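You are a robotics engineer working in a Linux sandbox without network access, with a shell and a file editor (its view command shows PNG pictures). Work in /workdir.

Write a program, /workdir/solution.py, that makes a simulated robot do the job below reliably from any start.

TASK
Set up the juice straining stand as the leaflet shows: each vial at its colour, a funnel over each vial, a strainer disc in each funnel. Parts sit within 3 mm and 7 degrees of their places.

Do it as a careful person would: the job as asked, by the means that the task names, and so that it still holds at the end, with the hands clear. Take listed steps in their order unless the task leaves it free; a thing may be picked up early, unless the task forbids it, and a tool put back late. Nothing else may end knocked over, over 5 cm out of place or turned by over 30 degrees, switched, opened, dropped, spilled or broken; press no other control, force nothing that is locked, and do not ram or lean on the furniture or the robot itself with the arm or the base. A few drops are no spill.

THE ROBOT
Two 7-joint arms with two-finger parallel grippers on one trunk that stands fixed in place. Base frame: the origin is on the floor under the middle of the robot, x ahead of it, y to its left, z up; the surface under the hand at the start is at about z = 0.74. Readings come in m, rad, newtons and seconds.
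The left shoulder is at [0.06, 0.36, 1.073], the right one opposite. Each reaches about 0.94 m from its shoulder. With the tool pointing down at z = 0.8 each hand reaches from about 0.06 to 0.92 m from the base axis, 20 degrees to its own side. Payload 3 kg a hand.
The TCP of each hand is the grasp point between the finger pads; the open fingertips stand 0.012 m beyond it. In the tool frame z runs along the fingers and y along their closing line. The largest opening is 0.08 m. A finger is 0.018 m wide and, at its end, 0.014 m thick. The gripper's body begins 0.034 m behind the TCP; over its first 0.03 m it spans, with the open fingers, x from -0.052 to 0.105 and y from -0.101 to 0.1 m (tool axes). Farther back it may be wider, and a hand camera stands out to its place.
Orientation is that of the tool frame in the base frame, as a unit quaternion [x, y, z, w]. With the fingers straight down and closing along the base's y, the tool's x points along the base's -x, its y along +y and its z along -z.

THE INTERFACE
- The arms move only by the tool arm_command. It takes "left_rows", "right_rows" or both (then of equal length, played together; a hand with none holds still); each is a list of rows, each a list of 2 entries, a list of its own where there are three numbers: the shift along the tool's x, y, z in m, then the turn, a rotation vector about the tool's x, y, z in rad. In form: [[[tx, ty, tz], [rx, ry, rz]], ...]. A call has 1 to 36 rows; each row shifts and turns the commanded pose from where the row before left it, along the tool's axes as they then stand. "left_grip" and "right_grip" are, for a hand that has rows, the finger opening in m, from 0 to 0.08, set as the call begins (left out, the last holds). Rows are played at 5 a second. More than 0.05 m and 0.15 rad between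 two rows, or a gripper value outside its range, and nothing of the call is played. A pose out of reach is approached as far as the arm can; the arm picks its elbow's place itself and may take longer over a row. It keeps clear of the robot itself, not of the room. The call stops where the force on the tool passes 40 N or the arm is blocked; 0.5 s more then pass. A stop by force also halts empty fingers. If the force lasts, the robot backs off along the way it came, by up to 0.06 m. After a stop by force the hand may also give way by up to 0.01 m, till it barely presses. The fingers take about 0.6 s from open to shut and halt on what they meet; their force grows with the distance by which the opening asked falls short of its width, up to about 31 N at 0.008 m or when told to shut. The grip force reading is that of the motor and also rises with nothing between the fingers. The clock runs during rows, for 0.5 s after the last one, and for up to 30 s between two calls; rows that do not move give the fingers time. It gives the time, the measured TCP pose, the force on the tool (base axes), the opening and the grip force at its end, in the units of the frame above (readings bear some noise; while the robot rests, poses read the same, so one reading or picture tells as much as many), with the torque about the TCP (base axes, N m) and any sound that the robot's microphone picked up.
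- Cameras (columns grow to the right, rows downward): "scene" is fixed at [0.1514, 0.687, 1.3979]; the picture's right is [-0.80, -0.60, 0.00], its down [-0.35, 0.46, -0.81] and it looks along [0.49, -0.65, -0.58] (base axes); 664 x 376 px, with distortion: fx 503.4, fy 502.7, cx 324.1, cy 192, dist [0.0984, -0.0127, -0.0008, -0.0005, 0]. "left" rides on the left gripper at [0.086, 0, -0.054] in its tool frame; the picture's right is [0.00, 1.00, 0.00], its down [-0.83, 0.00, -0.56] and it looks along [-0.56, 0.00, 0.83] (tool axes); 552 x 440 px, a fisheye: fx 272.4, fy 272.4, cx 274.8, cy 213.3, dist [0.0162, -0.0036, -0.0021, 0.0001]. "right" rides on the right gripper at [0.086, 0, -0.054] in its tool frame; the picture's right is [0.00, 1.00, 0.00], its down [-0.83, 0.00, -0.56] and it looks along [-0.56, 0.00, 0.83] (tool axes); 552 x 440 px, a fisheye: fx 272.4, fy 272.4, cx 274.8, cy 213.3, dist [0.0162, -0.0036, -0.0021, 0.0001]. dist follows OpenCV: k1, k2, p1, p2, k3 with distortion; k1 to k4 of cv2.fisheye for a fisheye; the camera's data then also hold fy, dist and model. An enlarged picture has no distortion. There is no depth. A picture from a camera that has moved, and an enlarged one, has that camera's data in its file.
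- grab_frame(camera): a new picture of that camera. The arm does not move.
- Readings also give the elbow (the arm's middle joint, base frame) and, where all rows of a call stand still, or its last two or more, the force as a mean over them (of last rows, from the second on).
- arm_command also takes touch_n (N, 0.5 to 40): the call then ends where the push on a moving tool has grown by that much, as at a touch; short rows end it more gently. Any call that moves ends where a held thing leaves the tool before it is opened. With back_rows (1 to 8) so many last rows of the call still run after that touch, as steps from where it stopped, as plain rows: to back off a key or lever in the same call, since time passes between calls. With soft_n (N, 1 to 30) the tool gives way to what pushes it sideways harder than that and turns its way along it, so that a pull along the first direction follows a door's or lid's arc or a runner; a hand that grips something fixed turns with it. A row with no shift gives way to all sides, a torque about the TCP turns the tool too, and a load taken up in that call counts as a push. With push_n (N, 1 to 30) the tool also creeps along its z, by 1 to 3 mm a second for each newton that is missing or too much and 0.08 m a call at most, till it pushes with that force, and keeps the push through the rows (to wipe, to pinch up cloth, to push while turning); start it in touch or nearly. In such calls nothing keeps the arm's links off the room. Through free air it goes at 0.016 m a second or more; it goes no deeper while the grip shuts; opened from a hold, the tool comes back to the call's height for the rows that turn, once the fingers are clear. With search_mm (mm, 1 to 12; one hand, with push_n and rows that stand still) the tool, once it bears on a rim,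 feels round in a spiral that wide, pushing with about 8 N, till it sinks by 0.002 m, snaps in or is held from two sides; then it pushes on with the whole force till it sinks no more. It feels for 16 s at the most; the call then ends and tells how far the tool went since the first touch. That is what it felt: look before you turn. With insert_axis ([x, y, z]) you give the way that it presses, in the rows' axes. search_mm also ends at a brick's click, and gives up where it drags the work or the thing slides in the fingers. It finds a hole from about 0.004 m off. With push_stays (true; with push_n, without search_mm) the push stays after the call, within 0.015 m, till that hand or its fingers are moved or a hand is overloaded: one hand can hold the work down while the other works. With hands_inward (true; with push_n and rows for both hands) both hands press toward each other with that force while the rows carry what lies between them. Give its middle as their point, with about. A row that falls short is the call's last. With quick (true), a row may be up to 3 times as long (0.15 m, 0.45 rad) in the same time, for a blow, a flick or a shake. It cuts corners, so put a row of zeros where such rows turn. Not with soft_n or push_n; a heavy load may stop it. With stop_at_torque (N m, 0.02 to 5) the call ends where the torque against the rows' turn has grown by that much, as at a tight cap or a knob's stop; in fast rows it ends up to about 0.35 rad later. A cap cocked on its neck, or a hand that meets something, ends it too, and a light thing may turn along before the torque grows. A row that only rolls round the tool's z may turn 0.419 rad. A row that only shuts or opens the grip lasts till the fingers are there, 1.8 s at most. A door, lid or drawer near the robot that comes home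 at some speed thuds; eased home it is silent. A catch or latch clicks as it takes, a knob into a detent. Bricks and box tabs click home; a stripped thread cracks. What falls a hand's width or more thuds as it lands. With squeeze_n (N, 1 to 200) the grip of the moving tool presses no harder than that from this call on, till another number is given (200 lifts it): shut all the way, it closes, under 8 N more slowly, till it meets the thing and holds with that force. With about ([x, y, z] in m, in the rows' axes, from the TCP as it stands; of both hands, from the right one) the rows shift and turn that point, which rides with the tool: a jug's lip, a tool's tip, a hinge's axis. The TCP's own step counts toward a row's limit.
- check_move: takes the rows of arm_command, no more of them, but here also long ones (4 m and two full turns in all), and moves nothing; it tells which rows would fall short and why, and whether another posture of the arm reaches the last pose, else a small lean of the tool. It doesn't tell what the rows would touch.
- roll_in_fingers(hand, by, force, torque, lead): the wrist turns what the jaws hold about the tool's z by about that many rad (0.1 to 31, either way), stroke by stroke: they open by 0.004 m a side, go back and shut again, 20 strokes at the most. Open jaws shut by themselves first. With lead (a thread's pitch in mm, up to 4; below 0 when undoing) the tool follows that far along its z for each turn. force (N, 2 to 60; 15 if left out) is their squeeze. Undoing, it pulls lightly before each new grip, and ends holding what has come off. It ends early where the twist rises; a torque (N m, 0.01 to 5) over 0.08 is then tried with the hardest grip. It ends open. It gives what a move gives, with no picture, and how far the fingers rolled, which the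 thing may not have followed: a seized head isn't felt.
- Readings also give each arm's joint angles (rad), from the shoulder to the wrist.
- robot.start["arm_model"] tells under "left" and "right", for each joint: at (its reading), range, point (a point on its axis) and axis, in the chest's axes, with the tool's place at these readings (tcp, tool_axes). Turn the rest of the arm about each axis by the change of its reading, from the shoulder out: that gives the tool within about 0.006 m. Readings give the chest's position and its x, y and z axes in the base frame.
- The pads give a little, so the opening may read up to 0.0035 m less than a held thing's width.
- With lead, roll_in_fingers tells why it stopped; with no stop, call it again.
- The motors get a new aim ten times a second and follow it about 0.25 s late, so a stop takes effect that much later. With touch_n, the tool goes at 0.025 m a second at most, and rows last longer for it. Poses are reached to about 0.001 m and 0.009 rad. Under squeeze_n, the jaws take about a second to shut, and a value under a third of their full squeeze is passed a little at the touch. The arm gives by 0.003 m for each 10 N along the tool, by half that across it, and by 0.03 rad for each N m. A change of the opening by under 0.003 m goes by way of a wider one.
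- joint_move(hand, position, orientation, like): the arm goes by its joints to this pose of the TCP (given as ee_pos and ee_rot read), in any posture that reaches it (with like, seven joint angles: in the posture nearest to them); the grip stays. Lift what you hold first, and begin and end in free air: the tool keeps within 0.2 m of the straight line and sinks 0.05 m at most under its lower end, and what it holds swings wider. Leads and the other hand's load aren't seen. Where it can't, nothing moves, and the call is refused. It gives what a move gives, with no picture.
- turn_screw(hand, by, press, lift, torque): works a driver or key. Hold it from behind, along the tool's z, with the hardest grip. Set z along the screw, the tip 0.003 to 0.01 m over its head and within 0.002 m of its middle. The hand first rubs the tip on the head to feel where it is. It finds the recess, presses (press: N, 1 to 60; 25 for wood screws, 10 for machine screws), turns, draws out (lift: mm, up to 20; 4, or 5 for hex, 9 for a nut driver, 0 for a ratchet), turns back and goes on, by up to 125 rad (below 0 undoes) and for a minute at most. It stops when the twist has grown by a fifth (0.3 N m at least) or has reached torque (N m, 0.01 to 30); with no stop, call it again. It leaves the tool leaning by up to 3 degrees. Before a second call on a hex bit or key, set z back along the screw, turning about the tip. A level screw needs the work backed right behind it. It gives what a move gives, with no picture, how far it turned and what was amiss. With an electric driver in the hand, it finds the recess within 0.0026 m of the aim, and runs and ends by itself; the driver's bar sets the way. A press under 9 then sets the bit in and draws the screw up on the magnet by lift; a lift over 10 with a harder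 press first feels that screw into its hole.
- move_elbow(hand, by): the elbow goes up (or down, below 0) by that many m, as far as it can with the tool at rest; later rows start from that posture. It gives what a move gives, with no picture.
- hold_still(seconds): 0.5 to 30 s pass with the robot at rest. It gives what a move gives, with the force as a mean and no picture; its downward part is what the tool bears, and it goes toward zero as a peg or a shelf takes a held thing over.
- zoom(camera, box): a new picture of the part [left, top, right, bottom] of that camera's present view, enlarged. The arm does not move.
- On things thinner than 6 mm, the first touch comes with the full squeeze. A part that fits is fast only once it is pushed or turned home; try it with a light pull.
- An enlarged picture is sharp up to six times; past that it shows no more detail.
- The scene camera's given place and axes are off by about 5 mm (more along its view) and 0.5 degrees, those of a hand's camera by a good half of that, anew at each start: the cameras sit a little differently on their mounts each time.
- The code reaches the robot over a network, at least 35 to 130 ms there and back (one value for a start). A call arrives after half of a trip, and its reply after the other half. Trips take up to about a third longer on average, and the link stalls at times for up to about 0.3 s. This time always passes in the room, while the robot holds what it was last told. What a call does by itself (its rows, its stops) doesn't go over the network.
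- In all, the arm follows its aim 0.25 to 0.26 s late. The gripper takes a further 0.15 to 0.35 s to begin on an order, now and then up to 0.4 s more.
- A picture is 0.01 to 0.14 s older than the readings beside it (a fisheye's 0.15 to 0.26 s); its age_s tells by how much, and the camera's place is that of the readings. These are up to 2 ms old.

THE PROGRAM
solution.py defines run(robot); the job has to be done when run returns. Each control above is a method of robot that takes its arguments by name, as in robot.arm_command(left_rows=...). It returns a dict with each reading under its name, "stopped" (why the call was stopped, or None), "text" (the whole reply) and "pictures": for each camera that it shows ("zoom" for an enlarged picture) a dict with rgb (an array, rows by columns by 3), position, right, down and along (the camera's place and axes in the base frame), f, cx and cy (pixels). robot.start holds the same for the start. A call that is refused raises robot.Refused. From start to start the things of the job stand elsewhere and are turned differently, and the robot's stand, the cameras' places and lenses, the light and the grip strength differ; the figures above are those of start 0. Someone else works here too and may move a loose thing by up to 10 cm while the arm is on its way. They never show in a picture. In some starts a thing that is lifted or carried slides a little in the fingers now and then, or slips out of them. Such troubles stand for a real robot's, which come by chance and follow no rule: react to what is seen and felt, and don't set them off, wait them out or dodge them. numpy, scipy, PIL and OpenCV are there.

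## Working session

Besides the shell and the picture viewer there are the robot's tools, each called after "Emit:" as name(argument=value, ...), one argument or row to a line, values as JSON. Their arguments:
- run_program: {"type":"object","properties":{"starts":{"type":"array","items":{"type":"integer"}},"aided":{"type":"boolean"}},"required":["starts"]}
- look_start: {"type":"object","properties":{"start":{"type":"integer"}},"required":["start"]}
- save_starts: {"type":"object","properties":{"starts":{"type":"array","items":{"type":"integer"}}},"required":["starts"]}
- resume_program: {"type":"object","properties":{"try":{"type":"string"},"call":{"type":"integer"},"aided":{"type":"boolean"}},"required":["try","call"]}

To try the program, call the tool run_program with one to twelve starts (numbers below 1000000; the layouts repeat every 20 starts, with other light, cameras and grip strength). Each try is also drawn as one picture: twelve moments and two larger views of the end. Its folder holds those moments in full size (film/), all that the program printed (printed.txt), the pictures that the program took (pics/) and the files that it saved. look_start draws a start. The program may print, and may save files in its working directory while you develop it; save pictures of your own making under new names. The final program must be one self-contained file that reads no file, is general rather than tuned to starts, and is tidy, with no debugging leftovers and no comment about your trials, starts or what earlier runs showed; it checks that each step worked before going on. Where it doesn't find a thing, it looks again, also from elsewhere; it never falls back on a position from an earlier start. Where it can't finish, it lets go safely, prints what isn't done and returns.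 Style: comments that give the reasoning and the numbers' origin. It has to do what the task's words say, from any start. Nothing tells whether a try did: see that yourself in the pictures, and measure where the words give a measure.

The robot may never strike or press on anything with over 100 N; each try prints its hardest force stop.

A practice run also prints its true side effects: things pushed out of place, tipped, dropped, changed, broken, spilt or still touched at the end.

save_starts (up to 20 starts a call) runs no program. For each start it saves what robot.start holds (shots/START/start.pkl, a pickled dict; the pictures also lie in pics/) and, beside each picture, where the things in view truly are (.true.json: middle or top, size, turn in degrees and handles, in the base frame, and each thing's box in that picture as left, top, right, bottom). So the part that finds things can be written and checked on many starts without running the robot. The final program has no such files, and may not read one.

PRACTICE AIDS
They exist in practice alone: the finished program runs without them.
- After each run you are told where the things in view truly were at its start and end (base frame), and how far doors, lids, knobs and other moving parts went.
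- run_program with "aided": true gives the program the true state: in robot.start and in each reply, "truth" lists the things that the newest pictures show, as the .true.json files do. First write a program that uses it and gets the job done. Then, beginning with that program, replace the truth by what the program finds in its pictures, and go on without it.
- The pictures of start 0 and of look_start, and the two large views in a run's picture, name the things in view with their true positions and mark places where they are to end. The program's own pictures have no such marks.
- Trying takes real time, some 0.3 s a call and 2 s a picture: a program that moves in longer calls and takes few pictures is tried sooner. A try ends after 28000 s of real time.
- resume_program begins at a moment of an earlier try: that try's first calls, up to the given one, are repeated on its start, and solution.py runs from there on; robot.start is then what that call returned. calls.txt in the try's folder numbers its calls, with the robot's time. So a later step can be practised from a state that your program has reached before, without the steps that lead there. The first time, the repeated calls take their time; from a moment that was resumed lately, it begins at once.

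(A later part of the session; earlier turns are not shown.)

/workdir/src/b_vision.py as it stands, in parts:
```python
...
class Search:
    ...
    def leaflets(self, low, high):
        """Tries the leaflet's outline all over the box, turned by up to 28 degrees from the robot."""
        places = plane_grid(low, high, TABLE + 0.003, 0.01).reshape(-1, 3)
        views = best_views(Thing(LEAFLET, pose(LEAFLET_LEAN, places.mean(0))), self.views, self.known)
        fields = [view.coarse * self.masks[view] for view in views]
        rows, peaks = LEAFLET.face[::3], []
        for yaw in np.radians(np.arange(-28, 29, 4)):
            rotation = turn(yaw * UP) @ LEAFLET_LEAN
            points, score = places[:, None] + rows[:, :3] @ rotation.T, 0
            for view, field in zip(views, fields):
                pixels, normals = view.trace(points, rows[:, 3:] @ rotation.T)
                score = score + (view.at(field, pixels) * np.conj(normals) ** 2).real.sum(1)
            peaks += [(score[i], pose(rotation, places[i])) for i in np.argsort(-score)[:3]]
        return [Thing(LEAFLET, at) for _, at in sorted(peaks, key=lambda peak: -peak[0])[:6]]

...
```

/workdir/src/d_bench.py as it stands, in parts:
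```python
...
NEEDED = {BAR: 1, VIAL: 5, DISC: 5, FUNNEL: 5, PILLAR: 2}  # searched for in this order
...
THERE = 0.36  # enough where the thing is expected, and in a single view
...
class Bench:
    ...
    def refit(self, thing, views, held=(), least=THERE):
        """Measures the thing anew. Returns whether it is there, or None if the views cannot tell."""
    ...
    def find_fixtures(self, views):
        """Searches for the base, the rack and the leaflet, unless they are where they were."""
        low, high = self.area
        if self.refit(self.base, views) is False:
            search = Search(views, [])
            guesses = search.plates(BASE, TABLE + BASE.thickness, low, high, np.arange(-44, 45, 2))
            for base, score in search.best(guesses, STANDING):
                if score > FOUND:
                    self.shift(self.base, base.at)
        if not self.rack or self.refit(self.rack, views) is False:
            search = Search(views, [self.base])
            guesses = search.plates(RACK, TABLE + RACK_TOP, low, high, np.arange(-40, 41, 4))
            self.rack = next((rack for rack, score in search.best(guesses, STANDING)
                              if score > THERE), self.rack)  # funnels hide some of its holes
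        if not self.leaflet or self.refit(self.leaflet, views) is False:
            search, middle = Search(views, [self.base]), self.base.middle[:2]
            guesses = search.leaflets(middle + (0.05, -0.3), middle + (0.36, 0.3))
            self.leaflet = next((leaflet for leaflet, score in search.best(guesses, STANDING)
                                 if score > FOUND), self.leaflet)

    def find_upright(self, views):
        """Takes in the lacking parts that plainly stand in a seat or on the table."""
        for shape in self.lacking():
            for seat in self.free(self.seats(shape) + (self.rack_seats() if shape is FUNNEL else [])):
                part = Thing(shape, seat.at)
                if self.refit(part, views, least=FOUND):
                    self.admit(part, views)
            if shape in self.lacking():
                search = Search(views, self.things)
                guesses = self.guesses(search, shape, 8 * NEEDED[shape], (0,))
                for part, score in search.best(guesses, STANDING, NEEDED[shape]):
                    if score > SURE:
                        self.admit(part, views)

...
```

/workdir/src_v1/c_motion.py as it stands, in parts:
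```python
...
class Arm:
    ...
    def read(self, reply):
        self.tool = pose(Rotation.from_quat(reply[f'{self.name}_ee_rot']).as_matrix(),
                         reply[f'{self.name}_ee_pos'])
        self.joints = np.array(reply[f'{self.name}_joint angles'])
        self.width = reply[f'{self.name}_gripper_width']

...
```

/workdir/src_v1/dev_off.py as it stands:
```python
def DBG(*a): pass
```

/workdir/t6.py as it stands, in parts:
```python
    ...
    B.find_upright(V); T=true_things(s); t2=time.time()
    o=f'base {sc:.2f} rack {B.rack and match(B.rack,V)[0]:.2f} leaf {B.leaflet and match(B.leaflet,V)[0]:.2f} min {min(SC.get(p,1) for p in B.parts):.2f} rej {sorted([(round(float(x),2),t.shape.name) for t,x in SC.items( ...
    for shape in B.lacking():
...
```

View /workdir/view/a.png

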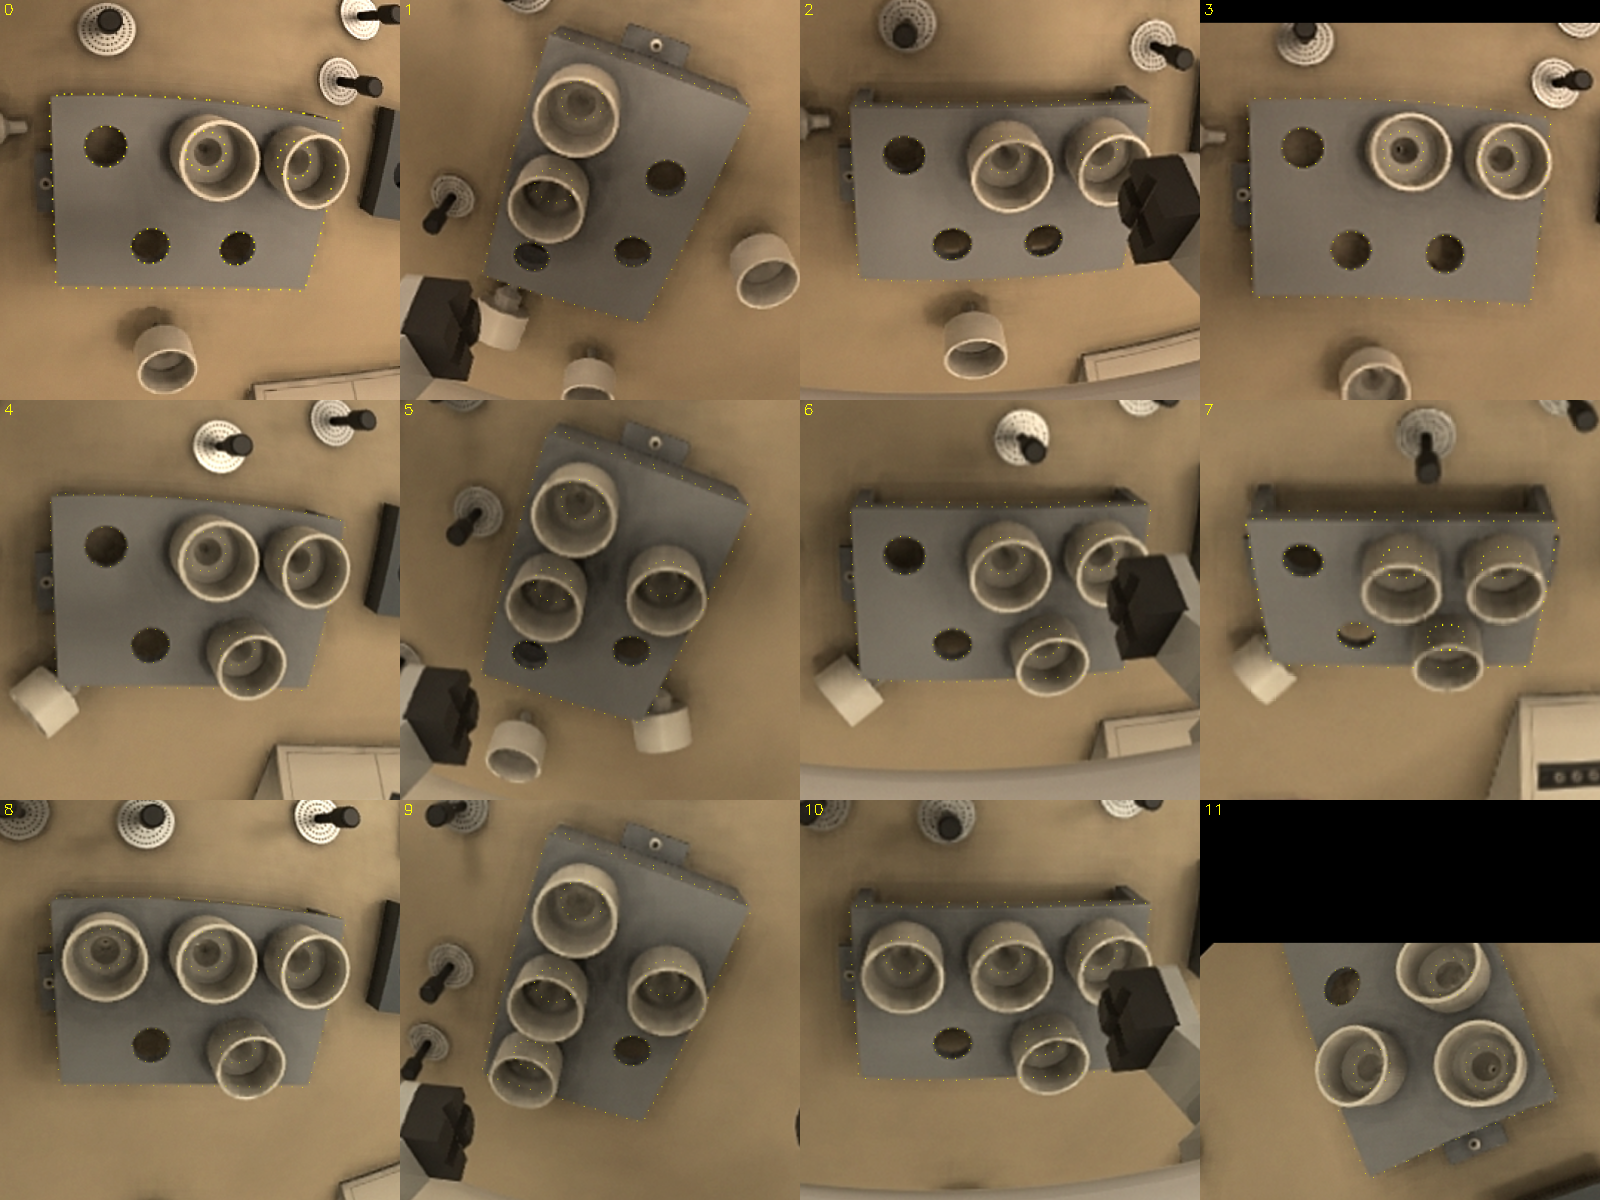

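```bash
cd /workdir; python - <<'EOF'
p='src/b_vision.py'; s=open(p).read()
s=s.replace("        fields = [view.coarse * self.masks[view] for view in views]\n","        fields = [gaussian_filter(view.coarse * self.masks[view], 3) for view in views]  # 1 cm steps\n")
open(p,'w').write(s)
p='src/d_bench.py'; s=open(p).read()
s=s.replace('''        if not self.rack or self.refit(self.rack, views) is False:
''','''        if not self.rack:  # it is screwed to the table
''').replace('''                              if score > THERE), self.rack)  # funnels hide some of its holes''','''                              if score > 0.32), None)  # funnels may hide all its holes''')
s=s.replace("8 * NEEDED[shape], (0,))","4 * NEEDED[shape] + 4, (0,))")
open(p,'w').write(s)
EOF
./build.sh src/dev_off.py; sed -i 's/{B.leaflet and match(B.leaflet,V)\[0\]:.2f}/{match(B.leaflet,V)[0] if B.leaflet else 0:.2f}/' t6.py
export OMP_NUM_THREADS=1 OPENBLAS_NUM_THREADS=1; (timeout 560 python t6.py 20 21 22 23 24 25 26 > /tmp/a.txt 2>&1 &  timeout 560 python t6.py 27 28 29 30 31 32 33 > /tmp/b.txt 2>&1; wait); cat /tmp/a.txt /tmp/b.txt
```

```text
20 lack [] [] t 8+21+17 base 0.68 rack 0.63 leaf 0.64 min 0.63 rej [(0.29, 'funnel'), (0.27, 'funnel')] | funnel [ 0.713 -0.161  0.762] 48 0.77 | funnel [ 0.72  -0.129  0.771] 22 0.24 | funnel [ 0.96  -0.136  0.759] 45 0.23 ;funnel d 0.5 true 48
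21 lack [] [] t 8+22+0 base 0.46 rack 0.57 leaf 0.58 min 0.59 rej [] ;vial d 2.6 true 0
22 lack [] [] t 7+19+30 base 0.69 rack 0.60 leaf 0.00 min 0.60 rej [(0.57, 'vial'), (0.53, 'vial'), (0.33, 'funnel')] | vial [0.547 0.448 0.773] 2 0.58 | vial [0.536 0.506 0.774] 2 0.57 | vial [0.757 0.255 0.757] 90 0.47 | vial [0.754 0.212 0.764] 114 0.45 | funnel [ 0.55  -0.349  0.758] 57 0.76 | funnel [ 0.549 -0.37   0.762] 37 0.42 | funnel [ 0.508 -0.445  0.769] 41 0.32 | funnel [0.759 0.252 0.758] 56 0.29 ;vial d 2.4 true 0 ;vial d 2.4 true 0 ;vial d 2.0 true 0 ;funnel d 0.5 true 58
23 lack [] [] t 7+20+18 base 0.74 rack 0.52 leaf 0.56 min 0.64 rej [(0.21, 'funnel')] | funnel [ 0.653 -0.472  0.76 ] 88 0.63 | funnel [ 0.663 -0.498  0.761] 92 0.57 | funnel [ 0.53  -0.272  0.771] 174 0.23 ;disc d 2.0 true 0 ;funnel d 1.6 true 90
more views
24 lack [] [] t 9+20+19 base 0.35 rack 0.50 leaf 0.71 min 0.63 rej [(0.21, 'funnel'), (0.2, 'funnel')] | funnel [ 0.767 -0.345  0.761] 88 0.64 | funnel [ 0.789 -0.362  0.762] 91 0.57 | funnel [ 0.81  -0.38   0.759] 85 0.33 | funnel [ 0.541 -0.288  0.77 ] 174 0.24 ;funnel d 142.6 true ?
25 lack [] [] t 7+20+0 base 0.79 rack 0.62 leaf 0.00 min 0.64 rej [(0.32, 'funnel'), (0.28, 'funnel')]
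26 lack [] [] t 7+20+16 base 0.74 rack 0.61 leaf 0.70 min 0.63 rej [(0.2, 'funnel')] | funnel [ 0.659 -0.333  0.759] 59 0.52 | funnel [ 0.693 -0.335  0.761] 72 0.26 | funnel [ 0.737 -0.202  0.756] 67 0.25 ;funnel d 100.7 true ?
27 lack [] [] t 8+21+0 base 0.68 rack 0.43 leaf 0.65 min 0.66 rej [(0.27, 'funnel'), (0.21, 'funnel')]
28 lack [] [] t 8+22+0 base 0.75 rack 0.62 leaf 0.71 min 0.68 rej [(0.26, 'funnel')]
29 lack [] [] t 7+20+18 base 0.82 rack 0.51 leaf 0.00 min 0.66 rej [(0.26, 'funnel'), (0.25, 'funnel'), (0.24, 'funnel')] | funnel [ 0.712 -0.356  0.758] 58 0.57 | funnel [0.78  0.156 0.76 ] 56 0.43 | funnel [0.778 0.113 0.76 ] 56 0.39 | funnel [0.809 0.2   0.757] 55 0.30 ;vial d 2.4 true 0 ;funnel d 111.6 true ?
30 lack [] [] t 7+21+0 base 0.60 rack 0.51 leaf 0.74 min 0.63 rej [(0.27, 'funnel'), (0.21, 'funnel')]
31 lack [] [] t 7+20+18 base 0.69 rack 0.60 leaf 0.00 min 0.62 rej [(0.29, 'funnel'), (0.29, 'funnel'), (0.27, 'funnel')] | funnel [ 0.717 -0.413  0.762] 88 0.57 | funnel [ 0.716 -0.44   0.763] 92 0.53 | funnel [0.901 0.21  0.755] 60 0.31 | funnel [ 0.832 -0.283  0.758] 92 0.27 ;funnel d 88.7 true ?
32 lack [] [] t 7+19+12 base 0.63 rack 0.54 leaf 0.00 min 0.58 rej [(0.55, 'vial'), (0.28, 'funnel'), (0.26, 'funnel')] | vial [0.549 0.48  0.772] 1 0.57 | vial [0.872 0.189 0.761] 80 0.45 | vial [0.92  0.178 0.76 ] 82 0.40 | vial [ 0.794 -0.046  0.757] 76 0.38
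33 lack [] [] t 7+19+18 base 0.82 rack 0.72 leaf 0.70 min 0.68 rej [(0.33, 'funnel'), (0.22, 'funnel')] | funnel [ 0.657 -0.161  0.762] 49 0.75 | funnel [ 0.774 -0.204  0.758] 59 0.68 | funnel [ 0.806 -0.205  0.758] 65 0.31 | funnel [ 0.601 -0.363  0.768] 172 0.29 ;vial d 2.3 true 0 ;funnel d 0.8 true 48 ;funnel d 1.5 true 59
```

```bash
cd /workdir; ls; wc -l src/*; cat src/a_*.py
```

```text
build.sh
devlib.py
g1.py
g2.py
g3.py
geo.py
montage.py
pics
runs
shots
solution.py
src
src_v1
start0
t1.py
t10.py
t11.py
t12.py
t13.py
t14.py
t2.py
t3.py
t4.py
t5.py
t6.py
t7.py
t8.py
t9.py
truth.py
view
x5.pkl
  330 src/a_shapes.py
  418 src/b_vision.py
  160 src/c_motion.py
  233 src/d_bench.py
    1 src/dev_off.py
   47 src/dev_on.py
   27 src/dev_survey.py
  230 src/e_plan.py
   54 src/explib.py
  389 src/f_job.py
 1889 total
"""Sets up the juice straining stand in the leaflet's order: vials, pillars, bar, funnels, discs.

The hand cameras find every thing by fitting its known outline to the edges in their pictures.
Each part is then looked at from close by, picked up, measured again in the fingers, lowered
into its seat by touch and checked there. Lengths are in m, angles in rad unless said otherwise.
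"""
from copy import copy
from itertools import product

import cv2
import numpy as np
from scipy.linalg import block_diag
from scipy.ndimage import gaussian_filter
from scipy.spatial.transform import Rotation

UP = np.array([0.0, 0.0, 1.0])
DOWNWARD = np.diag([-1.0, 1.0, -1.0])  # the tool with its fingers straight down
TABLE = 0.74


def turn(vector):
    return Rotation.from_rotvec(vector).as_matrix()


def turn_between(a, b):
    """The rotation vector of the shortest turn that takes direction a to direction b."""
    cross = np.cross(a, b)
    sine = np.linalg.norm(cross)
    if sine < 1e-9:
        return np.zeros(3) if a @ b > 0 else np.pi * unit(np.cross(a, [0.6, 0.8, 0.0]))
    return cross / sine * np.arctan2(sine, a @ b)


def unit(v):
    return v / np.maximum(np.linalg.norm(v, axis=-1, keepdims=True), 1e-12)


def pose(rotation=np.eye(3), position=(0, 0, 0)):
    matrix = np.eye(4)
    matrix[:3, :3], matrix[:3, 3] = rotation, position
    return matrix


def shifted(matrix, offset):
    return pose(matrix[:3, :3], matrix[:3, 3] + offset)


def apply(matrix, points):
    return points @ matrix[:3, :3].T + matrix[:3, 3]


def into(matrix, points):
    return (points - matrix[:3, 3]) @ matrix[:3, :3]


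def distance(a, b):
    return np.linalg.norm(a[:3, 3] - b[:3, 3])


def angle_between(a, b):
    return Rotation.from_matrix(a[:3, :3].T @ b[:3, :3]).magnitude()


def tool_turn(yaw, tilt):
    """Tool orientation, from degrees. A positive tilt lifts the camera's side of the hand."""
    return turn(np.radians(yaw) * UP) @ DOWNWARD @ turn([0, np.radians(tilt), 0])


# ---------------------------------------------------------------------------------------------
# Shapes. An outline is an array of rows [point, tangent].

def circle(centre, radius, step):
    count = max(8, round(2 * np.pi * radius / step))
    angle = (np.arange(count) + 0.5) * 2 * np.pi / count
    cos, sin, zero = np.cos(angle), np.sin(angle), np.zeros(count)
    return np.hstack([np.c_[cos, sin, zero] * radius + centre, np.c_[-sin, cos, zero]])


def line(a, b, step):
    a, b = np.array(a, float), np.array(b, float)
    count = max(1, round(np.linalg.norm(b - a) / step))
    share = (np.arange(count)[:, None] + 0.5) / count
    return np.hstack([a + share * (b - a), np.tile(unit(b - a), (count, 1))])


def rectangle(low, high, z, step):
    corners = [(low[0], low[1], z), (high[0], low[1], z), (high[0], high[1], z),
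               (low[0], high[1], z)]
    return np.vstack([line(corners[i - 1], corners[i], step) for i in range(4)])


class Solid:
    """A union of boxes (low corner, high corner) and of cylinders (radius, from, to) about z."""

    def __init__(self, boxes=(), cylinders=()):
        self.boxes = [(np.array(low, float), np.array(high, float)) for low, high in boxes]
        self.cylinders = list(cylinders)
        boxes = [*boxes, *(((-r, -r, low), (r, r, high)) for r, low, high in cylinders)]
        self.corners = np.array([corner for box in boxes for corner in product(*zip(*box))])
        self.ball = (self.corners.min(0) + self.corners.max(0)) / 2  # a sphere round it all
        self.ball_radius = np.linalg.norm(self.corners - self.ball, axis=1).max()

    def distance(self, points):
        """Signed distance of points in the solid's own frame."""
        best = np.full(points.shape[:-1], np.inf)
        x, y, z = points[..., 0], points[..., 1], points[..., 2]
        gaps = [[np.maximum(low[i] - v, v - high[i]) for i, v in enumerate((x, y, z))]
                for low, high in self.boxes]
        gaps += [[np.hypot(x, y) - radius, np.maximum(bottom - z, z - top)]
                 for radius, bottom, top in self.cylinders]
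        for gap in gaps:
            outside = np.sqrt(sum(np.maximum(g, 0) ** 2 for g in gap))
            best = np.minimum(best, outside + np.minimum(np.maximum.reduce(gap), 0))
        return best

    def hides(self, points, eye, grow):
        """Which points the solid, grown by so much, hides from the eye (all in its own frame)."""
        hidden = np.zeros(len(points), bool)
        aside = np.linalg.norm(np.cross(unit(eye - points), self.ball - eye), axis=1)
        near = aside < self.ball_radius + 2 * abs(grow)
        if near.any():
            hidden[near] = self.blocks(points[near], eye - points[near], grow)
        return hidden

    def blocks(self, points, ray, grow):
        ray = np.where(np.abs(ray) < 1e-9, 1e-9, ray)
        hidden = np.zeros(len(points), bool)
        for low, high in self.boxes:
            a, b = (low - grow - points) / ray, (high + grow - points) / ray
            enter, leave = np.minimum(a, b).max(1), np.maximum(a, b).min(1)
            hidden |= np.maximum(enter, 0) < np.minimum(leave, 1)
        if self.cylinders:
            square = (ray[:, :2] ** 2).sum(1)
            nearest = -(points[:, :2] * ray[:, :2]).sum(1) / square
            miss = ((points[:, :2] + nearest[:, None] * ray[:, :2]) ** 2).sum(1)
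        for radius, bottom, top in self.cylinders:
            half = np.sqrt(np.maximum((radius + grow) ** 2 - miss, 0) / square)
            a = (bottom - grow - points[:, 2]) / ray[:, 2]
            b = (top + grow - points[:, 2]) / ray[:, 2]
            enter = np.maximum(np.minimum(a, b), nearest - half)
            leave = np.minimum(np.maximum(a, b), nearest + half)
            hidden |= np.maximum(enter, 0) < np.minimum(leave, 1)
        return hidden

    def surface(self, step):
        """Points all over the surface, no further apart than step."""
        def span(a, b):
            return np.linspace(a, b, int(np.ceil((b - a) / step)) + 1)

        points = []
        for low, high in self.boxes:
            grid = np.stack(np.meshgrid(*map(span, low, high)), -1).reshape(-1, 3)
            points.append(grid[(np.isclose(grid, low) | np.isclose(grid, high)).any(1)])
        for radius, bottom, top in self.cylinders:
            points += [circle(z * UP, radius, step)[:, :3] for z in span(bottom, top)]
        return np.vstack(points)


class Round(Solid):
    """A turned part. Its frame stands at its foot, with z along its axis.

    grips: heights for the middle of the pads, best first. leans: degrees from upright in which
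    it may be found lying. bore: inner radius of an open top.
    """

    def __init__(self, name, cylinders, grips, leans, bore=0.0):
        super().__init__(cylinders=cylinders)
        self.name, self.leans, self.height = name, leans, cylinders[-1][2]
        self.grips = [(height * UP, 2 * radius) for height in grips
                      for radius, bottom, top in cylinders if bottom < height <= top]
        self.middle = self.height / 2 * UP
        self.cloud = self.surface(0.005)
        self.rings = [circle(z * UP, r, 0.0025) for r, low, high in cylinders for z in (low, high)]
        if bore:
            self.rings.append(circle(self.height * UP, bore, 0.004))
        # 40 rows of the outline as seen from 0.3 m off, every 5 degrees from the axis.
        outlines = [self.outline(self.middle + turn([0, angle, 0]) @ (0.3 * UP))
                    for angle in np.radians(np.arange(0, 181, 5))]
        self.sketches = np.array([rows[np.arange(40) * len(rows) // 40] for rows in outlines])

    def outline(self, eye):
        rows = list(self.rings)
        reach, bearing = np.hypot(eye[0], eye[1]), np.arctan2(eye[1], eye[0])
        for radius, bottom, top in self.cylinders:
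            if reach > 1.5 * radius:  # the flanks are where the lines of sight graze
                for side in (-1, 1):
                    angle = bearing + side * np.arccos(radius / reach)
                    x, y = radius * np.cos(angle), radius * np.sin(angle)
                    rows.append(line((x, y, bottom), (x, y, top), 0.0025))
        rows = np.vstack(rows)
        return rows[~self.hides(rows[:, :3], eye, -0.0003)]

    def sketch(self, middles, axes, eye):
        """The points and tangents of rough outlines, for many poses at once."""
        sight = unit(eye - middles)
        cosine = (sight * axes).sum(1, keepdims=True)
        across = unit(sight - cosine * axes)
        frames = np.stack([across, np.cross(axes, across), axes], 1)
        rows = self.sketches[np.rint(np.degrees(np.arccos(cosine[:, 0])) / 5).astype(int)]
        return middles[:, None] + (rows[..., :3] - self.middle) @ frames, rows[..., 3:] @ frames


class Plate(Solid):
    """A flat thing. Its frame lies in its top face, with y along its length."""

    def __init__(self, name, low, high, thickness, marks, depth=None):
        super().__init__(boxes=[((*low, -(depth or thickness)), (*high, 0))])
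        self.name, self.thickness = name, thickness
        # Held across its width near the middle, with the fingertips just above its underside.
        self.grips = [(np.array([0, y, 0.0105 - thickness]), high[0] - low[0])
                      for y in (0, 0.015, -0.015)]
        self.middle = np.zeros(3)
        self.cloud = self.surface(0.008)
        self.face = np.vstack([rectangle(low, high, 0, 0.008)] + marks)
        self.rows = np.vstack([self.face, rectangle(low, high, -thickness, 0.016)])

    def outline(self, eye):
        return self.rows[~self.hides(self.rows[:, :3], eye, -0.0003)]


# All sizes were measured in enlarged pictures of the things, to about 0.2 mm.
VIAL = Round('vial', [(0.014, 0, 0.062)], (0.050, 0.056, 0.060), (90,), bore=0.012)
PILLAR = Round('pillar', [(0.011, 0, 0.076), (0.0044, 0.076, 0.092)], (0.065, 0.071), (90,))
FUNNEL = Round('funnel', [(0.0038, 0, 0.012), (0.0098, 0.0173, 0.028), (0.021, 0.028, 0.056)],
               (0.045, 0.050), (30, 45, 58, 74, 90, 180), bore=0.0185)
DISC = Round('disc', [(0.017, 0, 0.003), (0.0034, 0.003, 0.029), (0.0064, 0.031, 0.045)],
             (0.039, 0.042), (104,))

VIAL_HOLES = 0.056 * np.arange(2, -3, -1)  # along the base and the bar, from the robot's left
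PILLAR_HOLES = (0.158, -0.158)
HOLE_DEPTH = 0.013  # of all holes in the base
SHOULDER = 0.076  # the height on a pillar at which the bar rests
CUP = 0.028  # the height on a funnel at which it rests on the bar
CUP_FLOOR = 0.0315  # the height in a funnel at which a disc rests
LABEL_X = -0.0305  # the coloured labels are 17 x 36 mm and lie in front of their holes

BASE = Plate('base', (-0.044, -0.18), (0.036, 0.18), 0.021,
             [circle((0, y, 0), 0.0146, 0.004) for y in VIAL_HOLES]
             + [circle((0, y, 0), 0.0114, 0.004) for y in PILLAR_HOLES]
             + [rectangle((LABEL_X - 0.0085, y - 0.018), (LABEL_X + 0.0085, y + 0.018), 0, 0.008)
                for y in VIAL_HOLES])
LABELS = Solid([((LABEL_X - 0.0085, y - 0.018, 0), (LABEL_X + 0.0085, y + 0.018, 0))
                for y in VIAL_HOLES])
BAR = Plate('bar', (-0.022, -0.174), (0.022, 0.174), 0.012,
            [circle((0, y, 0), 0.0107, 0.003) for y in VIAL_HOLES]
            + [circle((0, y, 0), 0.0048, 0.003) for y in PILLAR_HOLES])
RACK_HOLES = [(0, -0.056, 0), (0, 0, 0), (0, 0.056, 0), (0.06, -0.028, 0), (0.06, 0.028, 0)]
RACK_TOP = 0.038
RACK = Plate('rack', (-0.029, -0.086), (0.089, 0.086), 0.008,
             [circle(hole, 0.0115, 0.005) for hole in RACK_HOLES], depth=RACK_TOP)
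# The leaflet is an A3 board with a printed grid. Its x runs up the board from the lower edge.
LEAFLET = Plate('leaflet', (0, -0.213), (0.305, 0.213), 0.004,
                [line((0.01, y, 0), (0.276, y, 0), 0.016) for y in (-0.102, 0, 0.102)]
                + [line((0.143, -0.2, 0), (0.143, 0.2, 0), 0.016)])
LEAFLET_LEAN = turn([0, -np.radians(60), 0])


def hand_solid(opening, whole=True):
    """The gripper in the tool frame: the data sheet's extents, filled in from side views.

    If not whole, it is only what the hand's own camera can have in its picture.
    """
    boxes = [((-0.025, -0.102, -0.100), (0.025, 0.102, -0.034))]  # body
    if whole:
        boxes += [((-0.054, -0.018, -0.080), (-0.025, 0.018, -0.038)),  # box on the body
                  ((0.070, -0.020, -0.083), (0.108, 0.020, -0.038)),  # camera
                  ((0.025, -0.009, -0.098), (0.075, 0.009, -0.060)),  # camera stalk
                  ((-0.060, -0.110, -0.160), (0.060, 0.110, -0.100))]  # flange, handle and cable
    for inner, outer, top, tip, half in ((0, 0.0145, -0.0065, 0.012, 0.009),  # pad
                                         (0.009, 0.021, -0.015, -0.0065, 0.010),
                                         (0.012, 0.027, -0.034, -0.015, 0.0105)):
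        near, far = opening / 2 + inner, opening / 2 + outer
        boxes += [((-half, near, top), (half, far, tip)), ((-half, -far, top), (half, -near, tip))]
    return Solid(boxes)


PAD_MIDDLE = 0.003  # beyond the TCP


class Thing:
    """A shape at a pose. A vial also has a hue, and a part in its place a thing that bears it."""

    def __init__(self, shape, at=None):
        self.shape, self.at = shape, at
        self.hue = self.bearer = None
        self.vetted = False  # whether it is known to stay within reach as the stand grows

    def put(self, rotation, middle):
        self.at = pose(rotation, middle - rotation @ self.shape.middle)
        return self

    @property
    def axis(self):
        return self.at[:3, 2]

    @property
    def middle(self):
        return apply(self.at, self.shape.middle)

    @property
    def cloud(self):
        return apply(self.at, self.shape.cloud)

    @property
    def lean(self):
        return np.arccos(np.clip(self.axis[2], -1, 1))

    def distance(self, points):
        return self.shape.distance(into(self.at, points))

    def can_rest(self, others, slack):
        """Whether it touches the table or one of the others, and is mostly outside them."""
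        cloud = self.cloud
        height = cloud[:, 2].min() - TABLE
        gaps = np.min([np.ones(len(cloud))] + [other.distance(cloud) for other in others], 0)
        return height > -slack and min(height, gaps.min()) < slack and np.mean(gaps < -slack) < 0.25

    def settle(self):
        """A part found within 4 mm of the table rests on it, upright if within 5 degrees of that."""
        if self.cloud[:, 2].min() < TABLE + 0.004:
            if self.lean < np.radians(2 if self.shape is BAR else 5):
                self.put(turn(turn_between(self.axis, UP)) @ self.at[:3, :3], self.middle)
            self.at = shifted(self.at, (TABLE - self.cloud[:, 2].min()) * UP)

    def hides(self, points, eye, grow):
        return self.shape.hides(into(self.at, points), into(self.at, eye), grow)

    def outline(self, eye):
        rows = self.shape.outline(into(self.at, eye))
        return apply(self.at, rows[:, :3]), rows[:, 3:] @ self.at[:3, :3].T
```

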